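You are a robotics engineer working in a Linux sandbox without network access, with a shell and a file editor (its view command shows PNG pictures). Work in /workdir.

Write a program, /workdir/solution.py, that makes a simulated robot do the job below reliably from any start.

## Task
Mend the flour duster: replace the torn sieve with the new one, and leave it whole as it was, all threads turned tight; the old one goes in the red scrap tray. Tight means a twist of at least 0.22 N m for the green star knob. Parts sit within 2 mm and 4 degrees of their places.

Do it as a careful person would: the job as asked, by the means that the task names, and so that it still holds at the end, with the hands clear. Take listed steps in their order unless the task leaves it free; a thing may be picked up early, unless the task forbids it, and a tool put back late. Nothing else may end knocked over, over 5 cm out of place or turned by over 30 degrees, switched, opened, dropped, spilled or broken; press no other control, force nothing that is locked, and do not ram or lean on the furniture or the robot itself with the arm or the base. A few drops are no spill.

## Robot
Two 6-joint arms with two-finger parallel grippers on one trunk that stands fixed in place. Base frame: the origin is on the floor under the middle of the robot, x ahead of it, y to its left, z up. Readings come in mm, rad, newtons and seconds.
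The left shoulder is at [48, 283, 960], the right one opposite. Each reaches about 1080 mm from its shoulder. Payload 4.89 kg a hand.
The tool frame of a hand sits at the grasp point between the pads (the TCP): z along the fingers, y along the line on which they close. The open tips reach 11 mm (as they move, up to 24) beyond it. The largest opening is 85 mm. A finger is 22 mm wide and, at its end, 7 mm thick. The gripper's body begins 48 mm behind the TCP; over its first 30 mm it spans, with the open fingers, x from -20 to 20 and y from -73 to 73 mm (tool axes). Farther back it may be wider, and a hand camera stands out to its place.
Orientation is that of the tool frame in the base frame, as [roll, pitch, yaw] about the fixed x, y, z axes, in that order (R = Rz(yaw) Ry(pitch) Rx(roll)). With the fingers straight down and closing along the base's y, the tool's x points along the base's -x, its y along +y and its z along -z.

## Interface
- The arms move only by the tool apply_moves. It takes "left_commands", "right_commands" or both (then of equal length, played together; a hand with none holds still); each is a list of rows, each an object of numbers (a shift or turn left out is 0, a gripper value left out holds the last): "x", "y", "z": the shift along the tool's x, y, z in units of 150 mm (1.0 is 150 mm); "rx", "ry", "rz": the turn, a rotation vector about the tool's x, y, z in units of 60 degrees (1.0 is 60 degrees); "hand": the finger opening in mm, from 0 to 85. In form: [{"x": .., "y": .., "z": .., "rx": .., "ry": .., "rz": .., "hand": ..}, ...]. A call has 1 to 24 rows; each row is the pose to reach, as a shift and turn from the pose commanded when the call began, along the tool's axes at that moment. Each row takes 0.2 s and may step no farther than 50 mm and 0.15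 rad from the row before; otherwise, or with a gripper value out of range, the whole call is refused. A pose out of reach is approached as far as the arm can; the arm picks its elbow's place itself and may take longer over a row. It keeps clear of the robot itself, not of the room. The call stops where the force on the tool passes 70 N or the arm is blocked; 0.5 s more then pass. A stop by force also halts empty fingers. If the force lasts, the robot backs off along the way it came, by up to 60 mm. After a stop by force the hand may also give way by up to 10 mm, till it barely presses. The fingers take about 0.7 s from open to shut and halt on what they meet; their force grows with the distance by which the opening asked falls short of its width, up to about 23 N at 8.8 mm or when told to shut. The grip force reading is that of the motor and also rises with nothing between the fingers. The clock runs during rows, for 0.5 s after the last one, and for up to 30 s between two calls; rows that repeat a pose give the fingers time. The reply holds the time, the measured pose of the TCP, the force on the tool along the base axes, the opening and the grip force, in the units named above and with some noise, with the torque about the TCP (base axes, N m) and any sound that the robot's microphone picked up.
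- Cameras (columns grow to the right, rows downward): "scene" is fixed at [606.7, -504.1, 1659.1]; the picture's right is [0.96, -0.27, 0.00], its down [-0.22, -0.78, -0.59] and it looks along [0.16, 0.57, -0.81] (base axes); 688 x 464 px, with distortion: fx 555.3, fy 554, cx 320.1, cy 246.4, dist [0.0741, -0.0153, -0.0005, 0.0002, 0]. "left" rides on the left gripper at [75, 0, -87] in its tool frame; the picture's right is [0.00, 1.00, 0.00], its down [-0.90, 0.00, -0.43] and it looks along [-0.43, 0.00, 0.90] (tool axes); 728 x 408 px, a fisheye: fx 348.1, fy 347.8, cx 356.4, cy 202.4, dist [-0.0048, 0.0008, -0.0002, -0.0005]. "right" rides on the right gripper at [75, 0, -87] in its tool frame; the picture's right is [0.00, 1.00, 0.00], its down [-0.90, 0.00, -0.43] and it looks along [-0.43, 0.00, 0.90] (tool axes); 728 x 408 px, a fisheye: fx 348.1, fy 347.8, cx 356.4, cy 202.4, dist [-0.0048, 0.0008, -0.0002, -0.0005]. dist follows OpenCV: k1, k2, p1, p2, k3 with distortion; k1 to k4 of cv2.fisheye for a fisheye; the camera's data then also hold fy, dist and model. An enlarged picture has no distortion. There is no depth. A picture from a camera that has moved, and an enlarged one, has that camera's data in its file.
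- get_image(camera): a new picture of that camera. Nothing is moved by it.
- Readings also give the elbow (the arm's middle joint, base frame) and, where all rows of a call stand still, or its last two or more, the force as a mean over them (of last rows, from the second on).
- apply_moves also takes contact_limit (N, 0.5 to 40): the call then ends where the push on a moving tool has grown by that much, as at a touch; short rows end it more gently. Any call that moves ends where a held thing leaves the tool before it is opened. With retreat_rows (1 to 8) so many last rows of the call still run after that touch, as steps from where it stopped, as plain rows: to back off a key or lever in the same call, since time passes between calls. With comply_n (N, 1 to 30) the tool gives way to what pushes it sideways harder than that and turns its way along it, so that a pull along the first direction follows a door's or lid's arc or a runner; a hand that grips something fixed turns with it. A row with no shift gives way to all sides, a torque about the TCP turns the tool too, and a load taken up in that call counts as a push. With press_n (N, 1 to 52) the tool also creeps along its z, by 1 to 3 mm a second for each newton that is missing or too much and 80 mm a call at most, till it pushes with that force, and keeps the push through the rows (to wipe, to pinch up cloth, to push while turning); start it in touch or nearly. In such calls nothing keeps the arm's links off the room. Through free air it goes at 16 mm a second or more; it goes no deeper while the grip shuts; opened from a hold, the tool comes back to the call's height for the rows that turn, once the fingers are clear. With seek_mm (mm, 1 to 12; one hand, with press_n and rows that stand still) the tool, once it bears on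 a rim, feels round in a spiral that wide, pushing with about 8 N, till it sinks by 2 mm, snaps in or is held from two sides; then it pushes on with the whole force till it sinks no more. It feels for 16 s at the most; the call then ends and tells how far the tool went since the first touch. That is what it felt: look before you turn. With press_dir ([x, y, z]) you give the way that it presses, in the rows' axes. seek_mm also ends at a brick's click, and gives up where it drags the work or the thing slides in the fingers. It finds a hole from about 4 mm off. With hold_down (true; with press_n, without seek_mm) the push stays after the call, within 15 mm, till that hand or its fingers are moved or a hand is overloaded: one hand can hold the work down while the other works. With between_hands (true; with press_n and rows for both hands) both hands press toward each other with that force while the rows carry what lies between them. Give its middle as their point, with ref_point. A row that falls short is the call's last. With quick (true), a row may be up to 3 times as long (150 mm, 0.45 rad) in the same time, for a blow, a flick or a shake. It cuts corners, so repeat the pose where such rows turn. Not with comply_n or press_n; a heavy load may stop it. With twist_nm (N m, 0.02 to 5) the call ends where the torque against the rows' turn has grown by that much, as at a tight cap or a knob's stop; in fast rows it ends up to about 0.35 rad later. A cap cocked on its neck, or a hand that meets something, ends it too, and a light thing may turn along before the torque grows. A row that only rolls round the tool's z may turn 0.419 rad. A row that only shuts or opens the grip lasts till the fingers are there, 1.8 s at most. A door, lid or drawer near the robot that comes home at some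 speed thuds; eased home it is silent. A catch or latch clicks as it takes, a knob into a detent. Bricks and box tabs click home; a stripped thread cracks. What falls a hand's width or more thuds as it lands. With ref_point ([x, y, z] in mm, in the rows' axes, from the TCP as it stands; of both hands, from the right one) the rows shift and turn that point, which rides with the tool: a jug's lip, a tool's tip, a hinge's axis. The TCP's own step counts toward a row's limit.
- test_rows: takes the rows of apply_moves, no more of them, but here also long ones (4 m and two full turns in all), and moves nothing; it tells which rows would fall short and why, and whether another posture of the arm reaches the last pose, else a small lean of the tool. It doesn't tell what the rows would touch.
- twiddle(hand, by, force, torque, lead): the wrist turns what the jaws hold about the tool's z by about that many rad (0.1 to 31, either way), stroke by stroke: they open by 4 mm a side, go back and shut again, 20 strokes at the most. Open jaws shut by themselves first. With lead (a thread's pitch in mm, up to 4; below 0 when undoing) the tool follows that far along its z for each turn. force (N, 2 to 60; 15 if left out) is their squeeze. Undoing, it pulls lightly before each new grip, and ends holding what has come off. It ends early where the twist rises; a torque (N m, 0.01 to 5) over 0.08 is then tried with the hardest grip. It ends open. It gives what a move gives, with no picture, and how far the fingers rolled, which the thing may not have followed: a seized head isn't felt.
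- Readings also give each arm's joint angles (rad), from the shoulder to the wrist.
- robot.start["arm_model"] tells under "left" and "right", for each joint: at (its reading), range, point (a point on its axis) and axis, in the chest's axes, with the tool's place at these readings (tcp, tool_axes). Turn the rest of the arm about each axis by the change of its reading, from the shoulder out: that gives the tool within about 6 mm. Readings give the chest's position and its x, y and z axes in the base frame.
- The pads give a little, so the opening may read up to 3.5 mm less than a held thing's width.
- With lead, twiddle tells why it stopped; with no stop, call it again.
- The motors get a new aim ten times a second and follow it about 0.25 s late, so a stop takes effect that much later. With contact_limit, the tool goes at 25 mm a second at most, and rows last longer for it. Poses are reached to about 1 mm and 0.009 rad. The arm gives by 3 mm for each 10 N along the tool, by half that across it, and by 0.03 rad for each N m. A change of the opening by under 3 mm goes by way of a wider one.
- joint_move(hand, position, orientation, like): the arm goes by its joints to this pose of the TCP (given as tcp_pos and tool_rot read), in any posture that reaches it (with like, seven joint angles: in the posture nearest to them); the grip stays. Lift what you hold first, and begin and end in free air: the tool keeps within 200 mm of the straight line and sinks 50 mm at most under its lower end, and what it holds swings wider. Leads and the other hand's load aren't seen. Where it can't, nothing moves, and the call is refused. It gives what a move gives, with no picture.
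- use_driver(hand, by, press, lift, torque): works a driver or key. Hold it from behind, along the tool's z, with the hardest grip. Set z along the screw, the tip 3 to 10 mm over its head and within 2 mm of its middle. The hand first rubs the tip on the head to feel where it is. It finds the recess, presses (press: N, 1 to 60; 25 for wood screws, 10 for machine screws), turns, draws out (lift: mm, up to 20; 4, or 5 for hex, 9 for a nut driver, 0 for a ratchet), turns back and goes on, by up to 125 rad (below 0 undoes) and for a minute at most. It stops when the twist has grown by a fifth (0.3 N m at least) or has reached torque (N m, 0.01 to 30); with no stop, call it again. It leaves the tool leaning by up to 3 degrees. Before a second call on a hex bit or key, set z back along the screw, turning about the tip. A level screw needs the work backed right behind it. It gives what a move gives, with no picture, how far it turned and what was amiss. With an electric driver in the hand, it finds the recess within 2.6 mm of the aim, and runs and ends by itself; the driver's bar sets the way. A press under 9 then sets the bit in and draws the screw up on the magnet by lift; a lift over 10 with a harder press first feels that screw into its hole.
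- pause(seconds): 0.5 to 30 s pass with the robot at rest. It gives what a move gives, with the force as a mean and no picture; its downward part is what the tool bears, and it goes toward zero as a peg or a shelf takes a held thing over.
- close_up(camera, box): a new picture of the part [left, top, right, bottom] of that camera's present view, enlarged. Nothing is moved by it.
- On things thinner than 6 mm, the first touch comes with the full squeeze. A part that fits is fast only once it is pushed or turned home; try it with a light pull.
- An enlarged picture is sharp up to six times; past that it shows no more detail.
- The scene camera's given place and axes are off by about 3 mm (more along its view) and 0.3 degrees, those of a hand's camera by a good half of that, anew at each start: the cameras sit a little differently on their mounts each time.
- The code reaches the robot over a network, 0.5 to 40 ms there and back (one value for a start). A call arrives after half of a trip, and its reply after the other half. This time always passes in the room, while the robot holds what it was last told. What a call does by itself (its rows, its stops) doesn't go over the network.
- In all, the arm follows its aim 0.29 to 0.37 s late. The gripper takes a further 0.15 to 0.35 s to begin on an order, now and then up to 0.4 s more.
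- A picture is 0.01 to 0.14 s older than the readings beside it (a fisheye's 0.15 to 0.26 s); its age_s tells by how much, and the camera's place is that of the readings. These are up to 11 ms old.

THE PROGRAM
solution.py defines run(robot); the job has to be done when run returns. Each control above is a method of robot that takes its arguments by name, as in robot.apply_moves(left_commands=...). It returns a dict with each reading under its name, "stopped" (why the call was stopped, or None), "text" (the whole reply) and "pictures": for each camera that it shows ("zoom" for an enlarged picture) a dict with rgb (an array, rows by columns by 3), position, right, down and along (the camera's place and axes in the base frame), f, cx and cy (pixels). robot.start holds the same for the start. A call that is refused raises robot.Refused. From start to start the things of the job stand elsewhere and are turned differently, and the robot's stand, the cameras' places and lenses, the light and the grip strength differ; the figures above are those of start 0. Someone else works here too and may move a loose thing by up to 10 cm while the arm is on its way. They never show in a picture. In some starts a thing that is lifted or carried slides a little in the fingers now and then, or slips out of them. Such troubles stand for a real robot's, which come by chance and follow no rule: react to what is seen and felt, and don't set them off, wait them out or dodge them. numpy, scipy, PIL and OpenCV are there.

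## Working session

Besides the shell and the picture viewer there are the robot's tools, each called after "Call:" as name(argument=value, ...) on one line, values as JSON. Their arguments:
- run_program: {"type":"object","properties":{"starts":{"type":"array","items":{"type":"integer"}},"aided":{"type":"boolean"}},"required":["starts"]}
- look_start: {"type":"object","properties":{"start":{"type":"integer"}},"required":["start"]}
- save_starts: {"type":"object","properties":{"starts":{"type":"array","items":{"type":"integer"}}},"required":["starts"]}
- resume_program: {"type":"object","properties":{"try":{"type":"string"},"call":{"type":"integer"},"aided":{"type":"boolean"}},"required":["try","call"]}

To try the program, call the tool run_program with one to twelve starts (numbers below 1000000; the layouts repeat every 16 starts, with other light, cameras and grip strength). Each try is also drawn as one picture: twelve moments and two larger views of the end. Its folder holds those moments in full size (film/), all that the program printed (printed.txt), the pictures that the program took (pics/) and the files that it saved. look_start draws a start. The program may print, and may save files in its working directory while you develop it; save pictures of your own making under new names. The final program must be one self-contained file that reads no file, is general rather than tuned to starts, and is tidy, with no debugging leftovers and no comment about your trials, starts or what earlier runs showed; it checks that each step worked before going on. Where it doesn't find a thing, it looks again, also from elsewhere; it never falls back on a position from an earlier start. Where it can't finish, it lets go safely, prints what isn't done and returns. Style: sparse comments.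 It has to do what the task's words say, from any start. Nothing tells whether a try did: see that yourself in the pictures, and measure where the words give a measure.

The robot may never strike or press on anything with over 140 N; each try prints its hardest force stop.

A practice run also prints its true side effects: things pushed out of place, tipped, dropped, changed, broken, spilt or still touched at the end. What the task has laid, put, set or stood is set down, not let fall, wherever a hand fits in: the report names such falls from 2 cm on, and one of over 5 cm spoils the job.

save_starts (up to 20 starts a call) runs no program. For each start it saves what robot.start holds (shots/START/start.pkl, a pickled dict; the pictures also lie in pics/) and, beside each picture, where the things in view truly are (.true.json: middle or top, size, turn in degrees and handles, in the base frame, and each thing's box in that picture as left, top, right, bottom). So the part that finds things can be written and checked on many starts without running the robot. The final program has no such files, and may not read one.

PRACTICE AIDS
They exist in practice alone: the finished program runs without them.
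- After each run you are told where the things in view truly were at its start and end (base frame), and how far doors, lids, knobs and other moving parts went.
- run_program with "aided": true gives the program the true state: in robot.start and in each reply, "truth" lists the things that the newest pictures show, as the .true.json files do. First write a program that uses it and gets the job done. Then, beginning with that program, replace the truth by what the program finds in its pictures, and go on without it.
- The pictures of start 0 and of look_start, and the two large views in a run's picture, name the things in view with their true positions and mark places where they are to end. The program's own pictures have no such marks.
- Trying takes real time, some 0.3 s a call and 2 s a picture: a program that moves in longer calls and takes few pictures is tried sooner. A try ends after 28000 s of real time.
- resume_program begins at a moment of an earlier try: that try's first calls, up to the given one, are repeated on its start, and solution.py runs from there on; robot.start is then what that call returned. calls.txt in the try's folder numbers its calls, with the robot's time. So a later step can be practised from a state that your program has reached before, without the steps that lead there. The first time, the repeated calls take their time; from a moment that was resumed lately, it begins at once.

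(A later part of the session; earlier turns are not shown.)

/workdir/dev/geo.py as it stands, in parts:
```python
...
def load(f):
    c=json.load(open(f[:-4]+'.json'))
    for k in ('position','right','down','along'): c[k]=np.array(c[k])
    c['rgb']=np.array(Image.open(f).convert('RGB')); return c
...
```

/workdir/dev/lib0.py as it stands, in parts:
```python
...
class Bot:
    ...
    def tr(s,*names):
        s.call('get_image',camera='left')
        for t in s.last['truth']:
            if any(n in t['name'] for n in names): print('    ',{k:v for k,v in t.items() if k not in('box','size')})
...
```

```bash
cd /workdir && ls -la . dev runs | head -80 && cat dev/lib0.py
```

```text
.:
total 36
drwxr-xr-x  7 agent agent 4096 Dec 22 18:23 .
drwxr-xr-x 22 root  root  4096 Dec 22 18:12 ..
drwxr-xr-x  2 agent agent 4096 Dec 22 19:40 dev
drwxr-xr-x  2 agent agent 4096 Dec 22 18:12 pics
drwxr-xr-x 24 agent agent 4096 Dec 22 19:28 runs
drwxr-xr-x 18 agent agent 4096 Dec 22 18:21 shots
-rw-r--r--  1 agent agent 6448 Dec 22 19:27 solution.py
drwxr-xr-x  3 agent agent 4096 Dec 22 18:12 start0

dev:
total 32
drwxr-xr-x 2 agent agent 4096 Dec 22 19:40 .
drwxr-xr-x 7 agent agent 4096 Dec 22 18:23 ..
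-rw-r--r-- 1 agent agent 1292 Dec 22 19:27 e1.py
-rw-r--r-- 1 agent agent  796 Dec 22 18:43 geo.py
-rw-r--r-- 1 agent agent 5156 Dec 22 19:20 lib0.py
-rw-r--r-- 1 agent agent  454 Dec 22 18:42 mont.py
-rw-r--r-- 1 agent agent 2628 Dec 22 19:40 vis0.py

runs:
total 96
drwxr-xr-x 24 agent agent 4096 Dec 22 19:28 .
drwxr-xr-x  7 agent agent 4096 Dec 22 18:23 ..
drwxr-xr-x  4 agent agent 4096 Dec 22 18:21 002_start0
drwxr-xr-x  4 agent agent 4096 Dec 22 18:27 003_start0
drwxr-xr-x  4 agent agent 4096 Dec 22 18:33 004_start0
drwxr-xr-x  4 agent agent 4096 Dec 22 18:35 005_start0
drwxr-xr-x  4 agent agent 4096 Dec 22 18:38 006_start0
drwxr-xr-x  4 agent agent 4096 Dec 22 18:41 007_start0
drwxr-xr-x  4 agent agent 4096 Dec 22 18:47 008_start0
drwxr-xr-x  4 agent agent 4096 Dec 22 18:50 009_start0
drwxr-xr-x  4 agent agent 4096 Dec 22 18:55 010_start0
drwxr-xr-x  4 agent agent 4096 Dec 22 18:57 011_start0
drwxr-xr-x  4 agent agent 4096 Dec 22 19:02 012_start0
drwxr-xr-x  4 agent agent 4096 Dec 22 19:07 013_start0
drwxr-xr-x  4 agent agent 4096 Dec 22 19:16 014_start0
drwxr-xr-x  4 agent agent 4096 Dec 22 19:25 015_start0
drwxr-xr-x  4 agent agent 4096 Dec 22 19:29 016_start1
drwxr-xr-x  4 agent agent 4096 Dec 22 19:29 016_start11
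drwxr-xr-x  4 agent agent 4096 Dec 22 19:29 016_start12
drwxr-xr-x  4 agent agent 4096 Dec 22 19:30 016_start2
drwxr-xr-x  4 agent agent 4096 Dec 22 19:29 016_start3
drwxr-xr-x  4 agent agent 4096 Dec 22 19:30 016_start5
drwxr-xr-x  4 agent agent 4096 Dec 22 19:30 016_start7
drwxr-xr-x  4 agent agent 4096 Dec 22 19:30 016_start9
import numpy as np, pickle, time, cv2
from scipy.spatial.transform import Rotation as Rot
np.set_printoptions(precision=2, suppress=True, linewidth=160)
DOWN = np.diag([-1.0, 1.0, -1.0])
def orient(yaw=0.0, tilt=0.0):
    return Rot.from_euler('z', yaw).as_matrix() @ Rot.from_euler('y', -tilt).as_matrix() @ DOWN
class Bot:
    def __init__(s, robot):
        s.robot = robot; s.last = dict(robot.start); s.truth = {}; s.dt=0
        s.note(robot.start); s.cmd={}
        for h in ('left','right'): s.cmd[h]=(s.pos(h), s.R(h))
    def note(s, r):
        s.last.update(r)
        for t in r.get('truth') or []: s.truth[t['name']] = t
        return r
    def call(s, name, **k):
        t0=time.time()
        r = s.note(getattr(s.robot, name)(**k))
        s.dt=time.time()-t0
        extra=[l for l in r['text'].split('\n') if not l.startswith(('t:','left_','right_','chest','left joints','right joints'))]
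        if extra and name not in('close_up','get_image'): print('   >>',name,extra)
        return r
    def sync(s,h,wait=0.6):
        if wait: s.call('pause', seconds=wait)
        s.cmd[h]=(s.pos(h), s.R(h))
    def pos(s, h): return np.array(s.last[h+'_tcp_pos'], float)
    def R(s, h): return Rot.from_euler('xyz', s.last[h+'_tool_rot']).as_matrix()
    def show(s, h, tag=''):
        l=s.last
        print(tag, 't',l['t'],'p',l[h+'_tcp_pos'],'cmd',s.cmd[h][0],'r',l[h+'_tool_rot'],'F',l[h+'_wrist_force'],l.get(h+'_mean force'),'T',l[h+'_wrist_torque'],'open',l[h+'_opening'],l[h+'_finger_force'],'stop',(l.get('stopped') or '')[:18], 'dt %.1f'%s.dt)
    def move(s, h, p=None, R=None, hand=None, step=40, hold=0, **k):
        p0, R0 = s.cmd[h]
        p = p0 if p is None else np.array(p, float); R = R0 if R is None else R
        n = int(max(1, np.ceil(np.linalg.norm(p-p0)/step), np.ceil(np.linalg.norm(Rot.from_matrix(R0.T@R).as_rotvec())/0.14)))
        fr = list(np.arange(1,n+1)/n)+[1.0]*hold
        w = Rot.from_matrix(R0.T@R).as_rotvec()
        poses=[(p0+(p-p0)*f, R0@Rot.from_rotvec(w*f).as_matrix()) for f in fr]
        while poses:
            a, A = s.cmd[h]; rows=[]
            for q,Q in poses[:24]:
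                row = dict(zip(('x','y','z','rx','ry','rz'), map(float, np.r_[A.T@(q-a)/150, Rot.from_matrix(A.T@Q).as_rotvec()/(np.pi/3)])))
                if hand is not None: row['hand'] = hand
                rows.append(row)
            r = s.call('apply_moves', **{h+'_commands': rows}, **k)
            s.cmd[h]=poses[:24][-1]; poses=poses[24:]
            if r['stopped']:
                s.sync(h,0); break
            if 'out of reach' in r['text']:
                s.sync(h,1.0); break
        return r
    def grip(s, h, w):
        return s.call('apply_moves', **{h+'_commands': [{'hand': w}]*3})
    def T(s, name):
        t = s.truth[name]; return np.array(t.get('centre', t.get('top')), float)
    def showtruth(s, skip=('yellow','leaflet','tray')):
        for t in s.last.get('truth') or []:
            if not any(x in t['name'] for x in skip): print('     ', {k:v for k,v in t.items() if k!='box'})
    def roll(s, h, ang, dz=0.0, hand=None, step=0.41, **k):
        n=int(np.ceil(abs(ang)/step)); rows=[]
        for i in range(1,n+1):
            row={'rz':float(ang*i/n/(np.pi/3)),'z':float(dz*i/n/150)}
            if hand is not None: row['hand']=hand
            rows.append(row)
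        r=s.call('apply_moves', **{h+'_commands': rows}, **k)
        p,R=s.cmd[h]
        s.cmd[h]=(p+R[:,2]*dz, R@Rot.from_rotvec([0,0,ang]).as_matrix())
        if r['stopped']: s.sync(h)
        return r
    def zoom(s, cam, p, half):
        c = s.call('get_image', camera=cam)['pictures'][cam] if cam!='scene' else s.robot.start['pictures'].get('scene') or s.call('get_image', camera=cam)['pictures'][cam]
        d=np.array(p,float)-c['position']; x,y,z=d@c['right'],d@c['down'],d@c['along']
        if c.get('model')=='fisheye':
            r=np.hypot(x,y); th=np.arctan2(r,z); u,v=c['cx']+c['f']*th*x/r, c['cy']+c['f']*th*y/r
        else: u,v=c['cx']+c['f']*x/z, c['cy']+c['f']*y/z
        k=half/np.linalg.norm(d)*c['f']
        H,W=c['rgb'].shape[:2]
        box=[int(max(0,u-k)),int(max(0,v-k)),int(min(W,u+k)),int(min(H,v+k))]
        return s.call('close_up', camera=cam, box=box)
    def settle(s,h,p=None,R=None,hand=None):
        s.move(h,p,R,hand=hand,hold=3)
        s.show(h,'settle')
    def shut(s,h):
        s.call('apply_moves', **{h+'_commands':[{'hand':0}]}); s.show(h,'shut')
    def touch(s,h,z,lim=4):
        p=s.cmd[h][0]
        s.move(h,[p[0],p[1],z],step=3,contact_limit=lim); s.show(h,'touch')
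    def tr(s,*names):
        s.call('get_image',camera='left')
        for t in s.last['truth']:
            if any(n in t['name'] for n in names): print('    ',{k:v for k,v in t.items() if k not in('box','size')})
    def servo(s,h,T,R=None,n=5,tol=0.4):
        T=np.array(T,float)
        for i in range(n):
            e=T-s.pos(h); c,C=s.cmd[h]
            w=np.zeros(3) if R is None else Rot.from_matrix(R@s.R(h).T).as_rotvec()
            if np.linalg.norm(e)<tol and np.linalg.norm(w)<0.004: break
            s.move(h,c+e*0.8,Rot.from_rotvec(w*0.8).as_matrix()@C)
```

```bash
cd /workdir && cat dev/vis0.py && cat dev/e1.py && cat dev/geo.py dev/mont.py && cat /tmp/cal.py
```

```text
import numpy as np, cv2
from scipy.optimize import least_squares
from scipy.spatial.transform import Rotation as Rot
from scipy.ndimage import gaussian_filter1d
np.set_printoptions(precision=2, suppress=True, linewidth=170)
UP=np.array([0,0,1.])
class View:
    def __init__(self, pic, fix=np.zeros(6)):
        self.pic = pic
        self.rgb = np.asarray(pic['rgb'], np.float32)
        self.f = np.array([pic['f'], pic.get('fy', pic['f'])])
        self.c = np.array([pic['cx'], pic['cy']])
        self.dist = pic['dist'] if pic.get('model') == 'fisheye' else None
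        self.p0 = np.array(pic['position'], float)
        self.R0 = Rot.from_matrix(np.column_stack([pic['right'], pic['down'], pic['along']])).as_matrix()
        self.correct(fix)
    def correct(self, fix):
        self.p = self.p0 + self.R0 @ fix[:3]
        self.R = self.R0 @ Rot.from_rotvec(fix[3:] / 1000).as_matrix()
    def project(self, points):
        d = (np.asarray(points, float) - self.p) @ self.R
        if self.dist is None:
            return d[..., :2] / np.maximum(d[..., 2:], 1e-3) * self.f + self.c
        r = np.maximum(np.hypot(d[..., 0], d[..., 1]), 1e-9)
        a = np.arctan2(r, d[..., 2])
        a = a * (1 + sum(k * a ** (2 * i + 2) for i, k in enumerate(self.dist)))
        return d[..., :2] * (a / r)[..., None] * self.f + self.c
    def colours(self, points):
        uv = self.project(points).astype(np.float32)
        return cv2.remap(self.rgb, uv[..., 0], uv[..., 1], cv2.INTER_LINEAR, borderValue=(np.nan,)*3)
def ring_rays(view, centre, radius, width, frame=np.eye(3), n=96):
    a = np.arange(n) * 2 * np.pi / n
    out = np.cos(a)[:, None] * frame[:, 0] + np.sin(a)[:, None] * frame[:, 1]
    px = np.linalg.norm(centre - view.p) / view.f[0]
    step = px / 2
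    m = int(width / step) + 6
    s = radius + step * np.arange(-m, m + 1)
    col = view.colours(centre + out[:, None] * s[None, :, None])
    g = np.linalg.norm(gaussian_filter1d(np.sqrt(np.maximum(col,0) + 10), 2.0, axis=1, order=1), axis=2)[:, 5:-5]
    ok = np.isfinite(g).all(1)
    g = np.nan_to_num(g)
    k = g.argmax(1); i = np.arange(n)
    ok &= (k > 0) & (k < g.shape[1] - 1) & (g[i, k] > 0.06)
    k = np.clip(k, 1, g.shape[1] - 2)
    l, c, r = g[i, k - 1], g[i, k], g[i, k + 1]
    at = s[5 + k] + step * 0.5 * (l - r) / np.minimum(l - 2 * c + r, -1e-9)
    P = (centre + out * at[:, None])[ok]
    return (P - view.p) @ view.R
def ring_miss(view, rays, centre, radius, normal=UP):
    d = rays @ view.R.T
    P = view.p + d * ((centre - view.p) @ normal / (d @ normal))[:, None]
    return np.linalg.norm(P - centre, axis=1) - radius
def run(robot):
    b = Bot(robot); h='left'
    k=b.T('green star knob'); out={'truth':dict(b.truth)}
    mount=None
    def zoom(p,half):
        c=robot.start['pictures'][h]; R0=Rot.from_euler('xyz',robot.start[h+'_tool_rot']).as_matrix(); p0=np.array(robot.start[h+'_tcp_pos'])
        A=b.R(h)@R0.T
        pos=b.pos(h)+A@(c['position']-p0); d=np.array(p,float)-pos
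        x,y,z=[d@(A@c[n]) for n in('right','down','along')]
        r=np.hypot(x,y); th=np.arctan2(r,z); u,v=c['cx']+c['f']*th*x/r, c['cy']+c['f']*th*y/r
        s=half/np.linalg.norm(d)*c['f']
        return b.call('close_up',camera=h,box=[int(max(0,u-s)),int(max(0,v-s)),int(min(728,u+s)),int(min(408,v+s))])['pictures']['zoom']
    b.move('right',[430,-420,1130],orient(0))
    b.move(h,[660,170,1130],orient(0,0.2),hold=2); out['s1']=b.call('get_image',camera=h)['pictures'][h]
    b.move(h,[k[0]-60,k[1]-80,1060],orient(0,0.1),hold=2); out['s2']=b.call('get_image',camera=h)['pictures'][h]
    out['cal']=[]
    for yaw,tilt,d in [(0,0,70),(2.0,-0.3,90),(0.9,0.35,60),(-1.0,-0.35,60),(-2.1,0.25,100),(0,0,120)]:
        R=orient(yaw,tilt); p=k+[0,0,-20]-R@[15,0,d+20]
        b.move(h,p,R,hold=2); b.show(h)
        out['cal'].append((zoom(k+[0,0,-30],72),b.pos(h),b.R(h)))
    pickle.dump(out,open('cal.pkl','wb'))
import json, numpy as np, cv2
from PIL import Image
np.set_printoptions(precision=2, suppress=True, linewidth=160)
def load(f):
    c=json.load(open(f[:-4]+'.json'))
    for k in ('position','right','down','along'): c[k]=np.array(c[k])
    c['rgb']=np.array(Image.open(f).convert('RGB')); return c
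def ray(c,u,v):
    x=(u-c['cx'])/c['f']; y=(v-c['cy'])/c.get('fy',c['f'])
    if c.get('model')=='fisheye':
        th=np.hypot(x,y); s=np.tan(th)/th; x*=s; y*=s
    d=x*c['right']+y*c['down']+c['along']; return d/np.linalg.norm(d)
def tri(*obs):
    A=np.zeros((3,3)); b=np.zeros(3)
    for c,u,v in obs:
        d=ray(c,u,v); M=np.eye(3)-np.outer(d,d); A+=M; b+=M@c['position']
    return np.linalg.solve(A,b)
def onz(c,u,v,z):
    d=ray(c,u,v); return c['position']+d*(z-c['position'][2])/d[2]
import sys
from PIL import Image
out=sys.argv[1]; cols=int(sys.argv[2]); w=int(sys.argv[3]); fs=sys.argv[4:]
ims=[Image.open(f).convert('RGB') for f in fs]
ims=[i.resize((w,int(i.height*w/i.width))) for i in ims]
rows=[ims[i:i+cols] for i in range(0,len(ims),cols)]
H=sum(max(i.height for i in r) for r in rows)
M=Image.new('RGB',(w*cols,H)); y=0
for r in rows:
    for j,i in enumerate(r): M.paste(i,(j*w,y))
    y+=max(i.height for i in r)
M.save(out)
import sys,pickle; sys.path.insert(0,'/workdir/dev')
from vis0 import *
for s in [1,2,3,5,7,9,11,12]:
    o=pickle.load(open(f'/workdir/runs/016_start{s}/cal.pkl','rb'))
    k=np.array(o['truth']['green star knob']['centre']); 
    V=[View(c[0]) for c in o['cal']]
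    x=np.r_[np.zeros(6),k[:2],858, 61,7.5,45]
    for w in (6,3,1.2,0.8):
        obs=[]
        for v in V:
            v.correct(x[:6]); obs.append((v,ring_rays(v,x[6:9],x[9],w),ring_rays(v,x[6:9]+UP*x[11],x[10],min(w,3.5),n=48)))
        def res(x,parts=False):
            r=[]
            for v,a,b in obs:
                v.correct(x[:6]); r+= [ring_miss(v,a,x[6:9],x[9]),ring_miss(v,b,x[6:9]+UP*x[11],x[10])]
            if parts: return r
            return np.concatenate(r+[x[:6]/np.array([2,2,2,3,3,3])*0.3])
        x=least_squares(res,x,loss='cauchy',f_scale=max(0.1,w/8)).x
    r=res(x,True)
    print(s,'fix',x[:6],'axis',x[6:9]-[*k[:2],0],x[9:],'mad',np.array([np.median(abs(a)) for a in r]))
```

```bash
cd /workdir && python - <<'E'
import pickle, cv2, numpy as np
from PIL import Image
ims=[]
for s in [1,2,3,5,7,9,11,12]:
    o=pickle.load(open(f'runs/016_start{s}/cal.pkl','rb'))
    ims.append(np.asarray(o['s1']['rgb']))
M=np.vstack([np.hstack(ims[i:i+2]) for i in range(0,8,2)])
Image.fromarray(M.astype('uint8')).save('/tmp/m1.png')
o=pickle.load(open(f'runs/016_start1/cal.pkl','rb'))
for k,v in o['truth'].items(): print(k,v)
print({k:v for k,v in o['s1'].items() if k!='rgb'})
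print({k:v for k,v in o['cal'][0][0].items() if k!='rgb'})
E
python dev/mont.py /tmp/m2.png 4 400 runs/008_start0/pics/{111,116,126,132,139,144,154,160}_zoom.png runs/009_start0/pics/{183,201,214}_zoom.png runs/010_start0/pics/{226,234,244,252,262}_zoom.png
```

```text
flour duster {'name': 'flour duster', 'centre': [817.0, 107.0, 821.0], 'size': [150.0, 146.0, 142.0], 'yaw': -119.0, 'tilt': 0, 'foot_top_z': [750.0, 892.0]}
new sieve {'name': 'new sieve', 'centre': [705.0, -219.0, 759.0], 'size': [110.0, 110.0, 18.0], 'yaw': 111.0, 'tilt': 0, 'foot_top_z': [750.0, 768.0]}
duster cover {'name': 'duster cover', 'centre': [821.0, 105.0, 863.0], 'size': [122.0, 122.0, 26.0], 'yaw': -119.0, 'tilt': 0, 'foot_top_z': [850.0, 876.0]}
green star knob {'name': 'green star knob', 'centre': [821.0, 105.0, 889.0], 'size': [42.0, 41.0, 27.0], 'yaw': -119.0, 'tilt': 0, 'foot_top_z': [876.0, 903.0]}
red scrap tray {'name': 'red scrap tray', 'top': [920.0, -190.0, 753.0], 'size': [176.0, 132.0], 'yaw': -90.0}
{'position': array([ 570.2,  170.7, 1200.7]), 'right': array([-2.9e-03,  1.0e+00, -7.0e-04]), 'down': array([0.7977, 0.0027, 0.6032]), 'along': array([ 0.6032,  0.0012, -0.7977]), 'f': 348.1, 'cx': 356.4, 'cy': 202.4, 'fy': 347.8, 'dist': array([-0.0048,  0.0008, -0.0002, -0.0005]), 'model': 'fisheye', 'age_s': 0.213}
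{'position': array([ 759.9,  105.6, 1045. ]), 'right': array([-5.5e-03,  1.0e+00, -3.0e-04]), 'down': array([0.9013, 0.0052, 0.4332]), 'along': array([ 0.4332,  0.0021, -0.9013]), 'f': 858.1, 'cx': 371.4, 'cy': 501.9, 'age_s': 0.206}
```

View /tmp/m1.png

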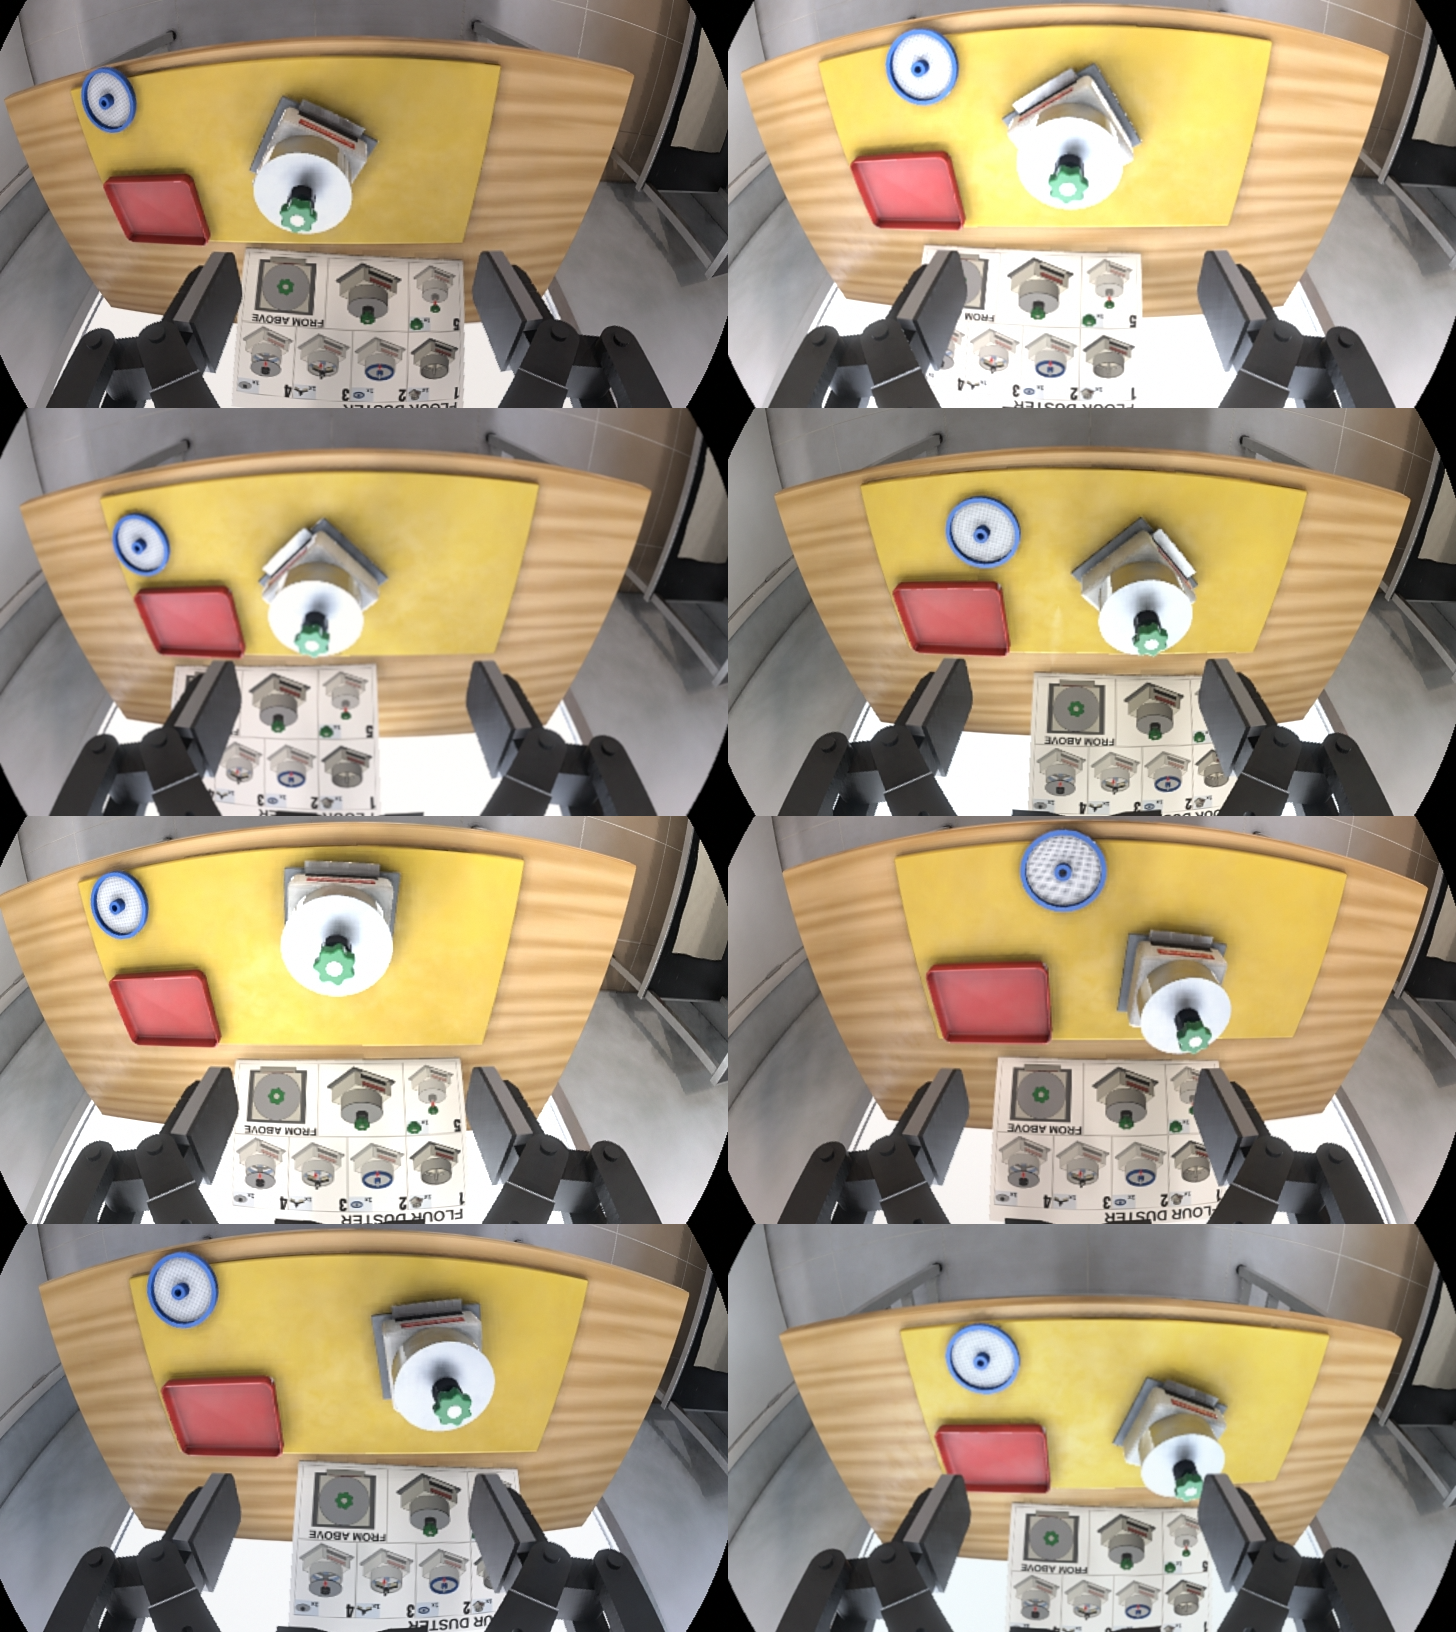

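View /tmp/m2.png

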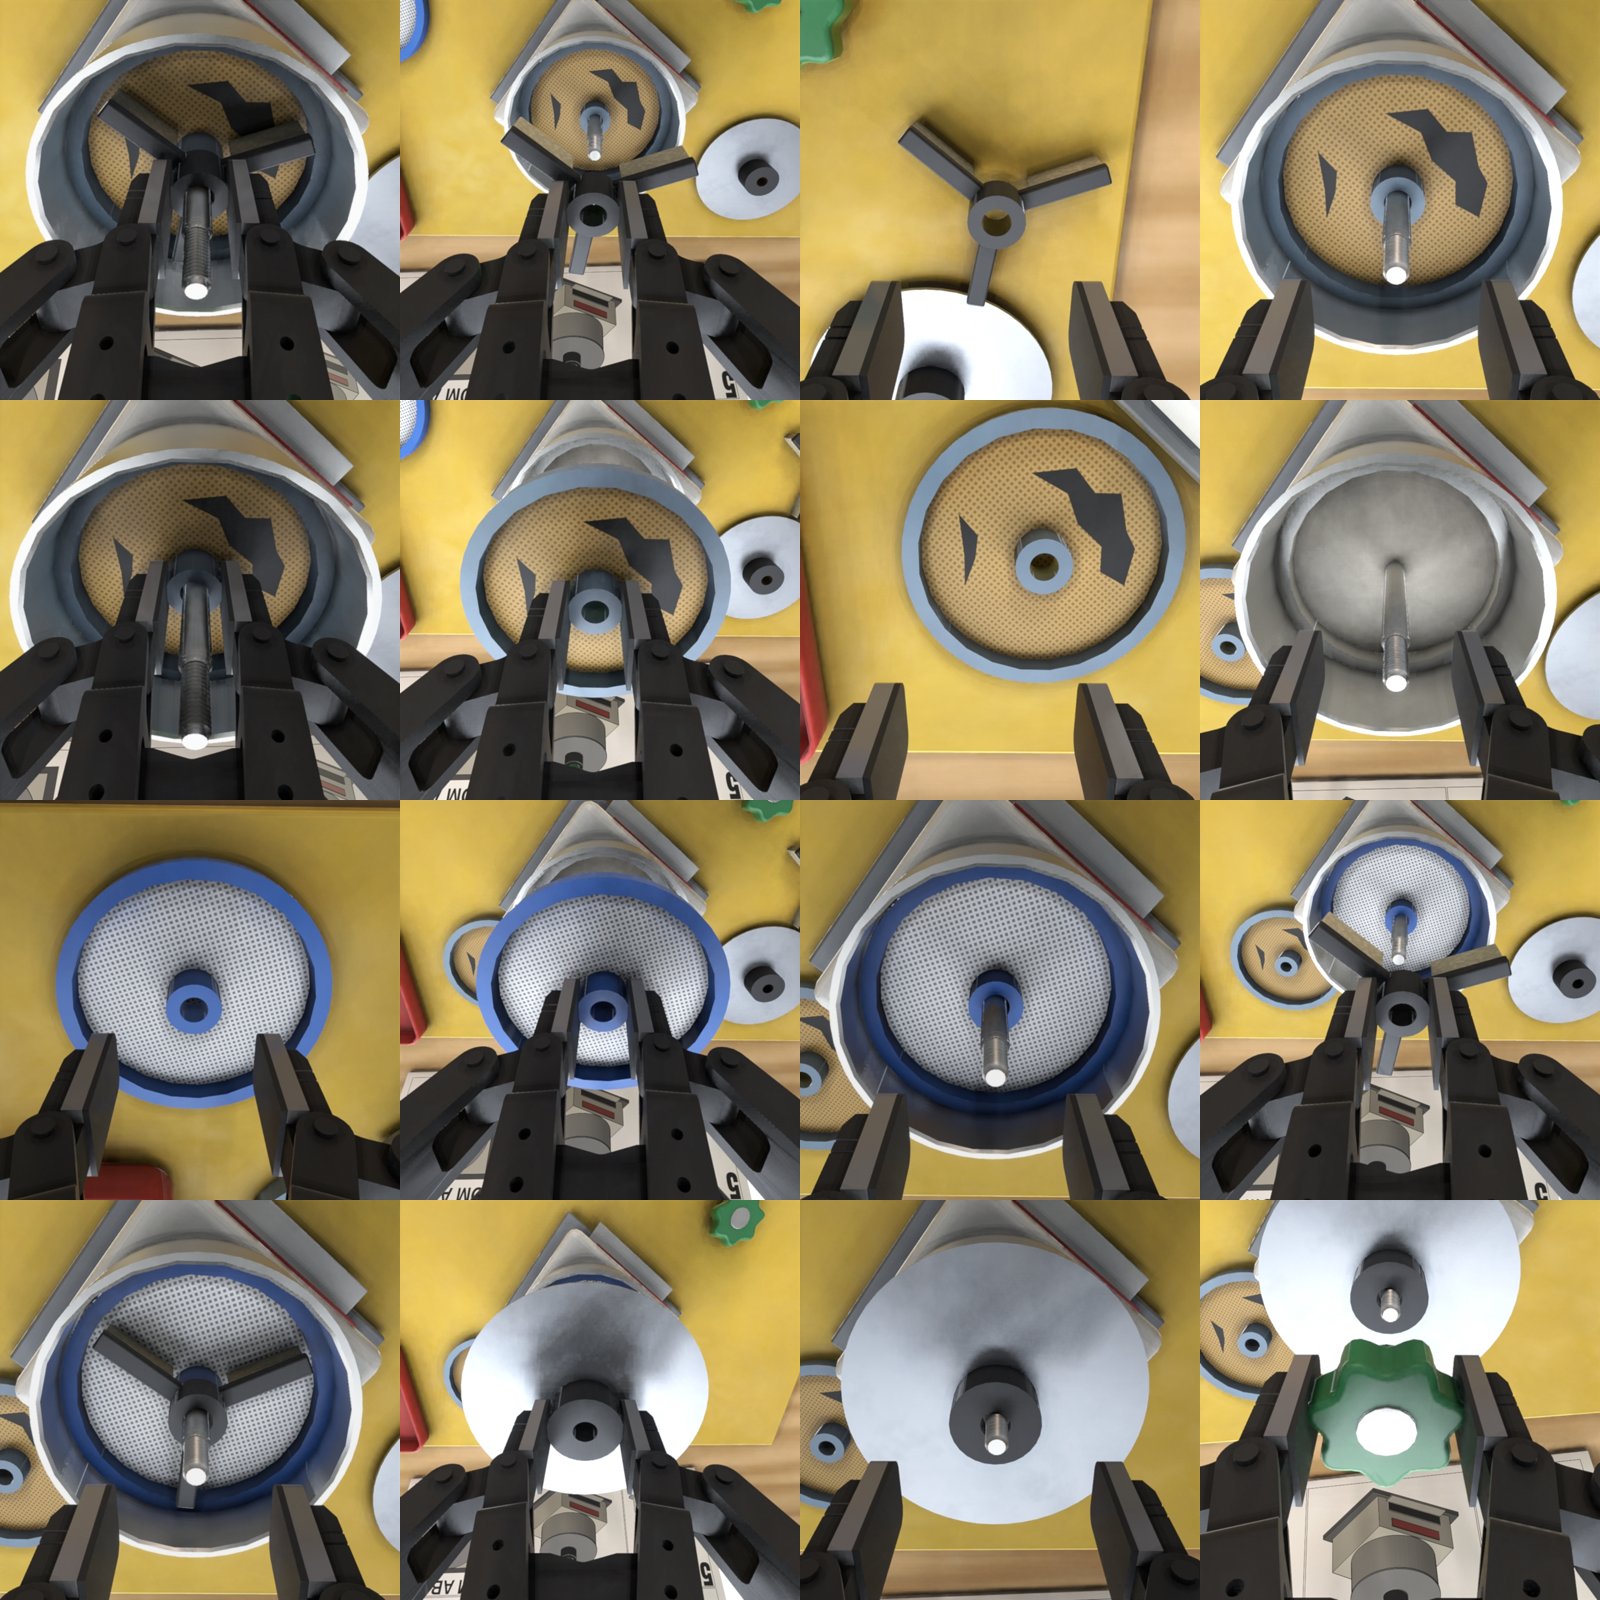

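```bash
cd /workdir && head -c 1500 runs/010_start0/calls.txt; echo; python - <<'E'
import pickle, numpy as np, json, glob
np.set_printoptions(precision=1, suppress=True, linewidth=160)
def reach(z,t):
    dz=z+242*np.cos(t)-100*np.sin(t)-960
    return np.hypot(np.sqrt(817**2-dz**2)+100*np.cos(t)+242*np.sin(t),133)
def need(p,side,z):
    d=np.hypot(p[0]-60,p[1]-side*420)
    for t in np.arange(0,0.8,0.05):
        if reach(z,t)-12>d: return round(t,2)
    return 9
for s in range(16):
    st=pickle.load(open(f'shots/{s}/start.pkl','rb'))
    T={}
    for f in glob.glob(f'shots/{s}/pics/*.true.json'):
        j=json.load(open(f)); j=j if isinstance(j,list) else j.get('things',j)
        for t in j: T[t['name']]=t
    g=lambda n: np.array(T[n].get('centre',T[n].get('top')))
    k=g('green star knob'); tr=g('red scrap tray'); ns=g('new sieve')
    print(s,st['chest position'],'axis',k[:2],'tray',tr[:2],T['red scrap tray']['yaw'],'new',ns[:2],'tilt trayL',need(tr-[3,-20,0],1,830),'trayR',need(tr-[3,20,0],-1,830),'newL',need(ns,1,840),'axisR',need(k,-1,940))
print(st['arm_model']['left'][0] if isinstance(st['arm_model']['left'],list) else {k:(v[0] if isinstance(v,list) else v) for k,v in st['arm_model']['left'].items()})
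print([k for k in st])
E
for f in runs/007_start0/pics/*zoom.png runs/008_start0/pics/*zoom.png runs/009_start0/pics/*zoom.png runs/010_start0/pics/*zoom.png; do echo -n "$f " | sed 's/runs.//;s/_start0.pics//;s/_zoom.png//'; done
```

```text
1 2.9 s apply_moves
2 2.9 s get_image
3 3.0 s close_up
4 4.7 s apply_moves
5 4.8 s get_image
6 6.5 s apply_moves
7 8.9 s apply_moves
8 32.7 s twiddle
9 32.7 s get_image
10 70.3 s twiddle
11 70.3 s get_image
12 108.3 s twiddle
13 108.3 s get_image
14 109.5 s pause
15 111.5 s apply_moves
16 114.0 s apply_moves
17 116.0 s apply_moves
18 119.5 s apply_moves
19 121.0 s apply_moves
20 121.0 s get_image
21 122.3 s apply_moves
22 126.0 s apply_moves
23 127.9 s apply_moves
24 131.4 s apply_moves
25 132.9 s apply_moves
26 133.0 s get_image
27 134.3 s apply_moves
28 137.8 s apply_moves
29 140.0 s apply_moves
30 143.5 s apply_moves
31 145.0 s apply_moves
32 145.0 s get_image
33 146.3 s apply_moves
34 149.8 s apply_moves
35 152.0 s apply_moves
36 155.5 s apply_moves
37 157.0 s apply_moves
38 157.1 s get_image
39 158.4 s apply_moves
40 161.9 s apply_moves
41 163.2 s apply_moves
42 166.7 s apply_moves
43 168.2 s apply_moves
44 168.3 s get_image
45 169.8 s apply_moves
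46 169.8 s get_image
47 169.9 s close_up
48 169.9 s get_image
49 171.1 s pause
50 176.2 s apply_moves
51 176.3 s get_image
52 176.3 s close_up
53 176.4 s get_image
54 176.4 s close_up
55 177.9 s apply_moves
56 179.8 s apply_moves
57 181.6 s apply_moves
58 182.8 s pause
59 184.7 s apply_moves
60 186.4 s apply_moves
61 188.3 s apply_moves
62 188.3 s get_image
63 188.3 s close_up
64 190.5 s apply_moves
65 193.0 s apply_moves
66 195.7 s apply_moves
67 195.7 s get_image
68 195.8 s close_up
69 197.5 s apply_moves
70 199.2 s apply_mov
0 [-0.0, -0.2, 960.0] axis [780. 129.] tray [ 873. -173.] -90.0 new [701. -68.] tilt trayL 0.4 trayR 0.0 newL 0.0 axisR 0.1
1 [-0.1, -0.1, 960.1] axis [821. 105.] tray [ 920. -190.] -90.0 new [ 705. -219.] tilt trayL 0.7 trayR 0.0 newL 0.05 axisR 0.2
2 [-0.0, 0.0, 959.9] axis [776. 152.] tray [ 878. -131.] -90.0 new [672. -56.] tilt trayL 0.3 trayR 0.0 newL 0.0 axisR 0.15
3 [0.0, -0.0, 960.0] axis [843. 118.] tray [ 925. -125.] -90.0 new [ 769. -178.] tilt trayL 0.5 trayR 0.0 newL 0.1 axisR 0.3
4 [0.1, -0.1, 960.0] axis [744. 120.] tray [ 866. -155.] -90.0 new [ 669. -175.] tilt trayL 0.3 trayR 0.0 newL 0.0 axisR 0.0
5 [-0.1, 0.0, 960.1] axis [845. 247.] tray [920. -56.] -91.0 new [766.  22.] tilt trayL 0.3 trayR 0.1 newL 0.0 axisR 0.65
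6 [-0.1, 0.0, 960.0] axis [791. 262.] tray [868.  64.] -91.0 new [696.  72.] tilt trayL 0.0 trayR 0.1 newL 0.0 axisR 0.5
7 [-0.0, -0.2, 960.1] axis [731. 153.] tray [ 877. -154.] -90.0 new [ 684. -187.] tilt trayL 0.35 trayR 0.0 newL 0.0 axisR 0.0
8 [0.1, 0.1, 960.0] axis [737. 217.] tray [875. -25.] -90.0 new [689. -79.] tilt trayL 0.05 trayR 0.0 newL 0.0 axisR 0.2
9 [-0.0, 0.2, 960.2] axis [831. 305.] tray [875.  25.] -90.0 new [670. 146.] tilt trayL 0.0 trayR 0.05 newL 0.0 axisR 9
10 [0.0, -0.1, 960.0] axis [834.  99.] tray [ 875. -175.] -90.0 new [ 671. -103.] tilt trayL 0.4 trayR 0.0 newL 0.0 axisR 0.2
11 [-0.1, 0.2, 960.1] axis [772. 273.] tray [881. -47.] -90.0 new [667. -73.] tilt trayL 0.15 trayR 0.0 newL 0.0 axisR 0.45
12 [0.1, -0.0, 959.9] axis [901. 312.] tray [973.  16.] -90.0 new [783.  24.] tilt trayL 0.35 trayR 0.45 newL 0.0 axisR 9
13 [0.1, 0.1, 959.9] axis [847. 113.] tray [ 923. -105.] -91.0 new [ 762. -145.] tilt trayL 0.4 trayR 0.05 newL 0.0 axisR 0.3
14 [-0.2, 0.0, 960.1] axis [779. 234.] tray [875. -25.] -90.0 new [683.  62.] tilt trayL 0.05 trayR 0.0 newL 0.0 axisR 0.35
15 [-0.1, -0.1, 959.9] axis [732. 124.] tray [ 868. -119.] -90.0 new [675. -54.] tilt trayL 0.25 trayR 0.0 newL 0.0 axisR 0.0
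{'at': -0.03648, 'range': [-2.96706, 2.96706], 'point': [60.0, 420.0, 0.0], 'axis': [0.0, 0.0, -1.0], 'slides': False, 'tcp': 538.0, 'tool_axes': [-1.0, 0.0001, 0.0]}
['stopped', 'text', 't', 'left_tcp_pos', 'left_tool_rot', 'left_wrist_force', 'left_wrist_torque', 'left_opening', 'left_finger_force', 'left_joint angles', 'left_elbow', 'right_tcp_pos', 'right_tool_rot', 'right_wrist_force', 'right_wrist_torque', 'right_opening', 'right_finger_force', 'right_joint angles', 'right_elbow', 'chest position', 'chest axes', 'pictures', 'arm_model']
007/066 007/068 007/078 007/083 007/093 007/096 007/098 008/101 008/111 008/116 008/118 008/126 008/132 008/139 008/144 008/146 008/154 008/160 008/163 009/183 009/201 009/214 010/226 010/234 010/244 010/252 010/262 010/268 
```

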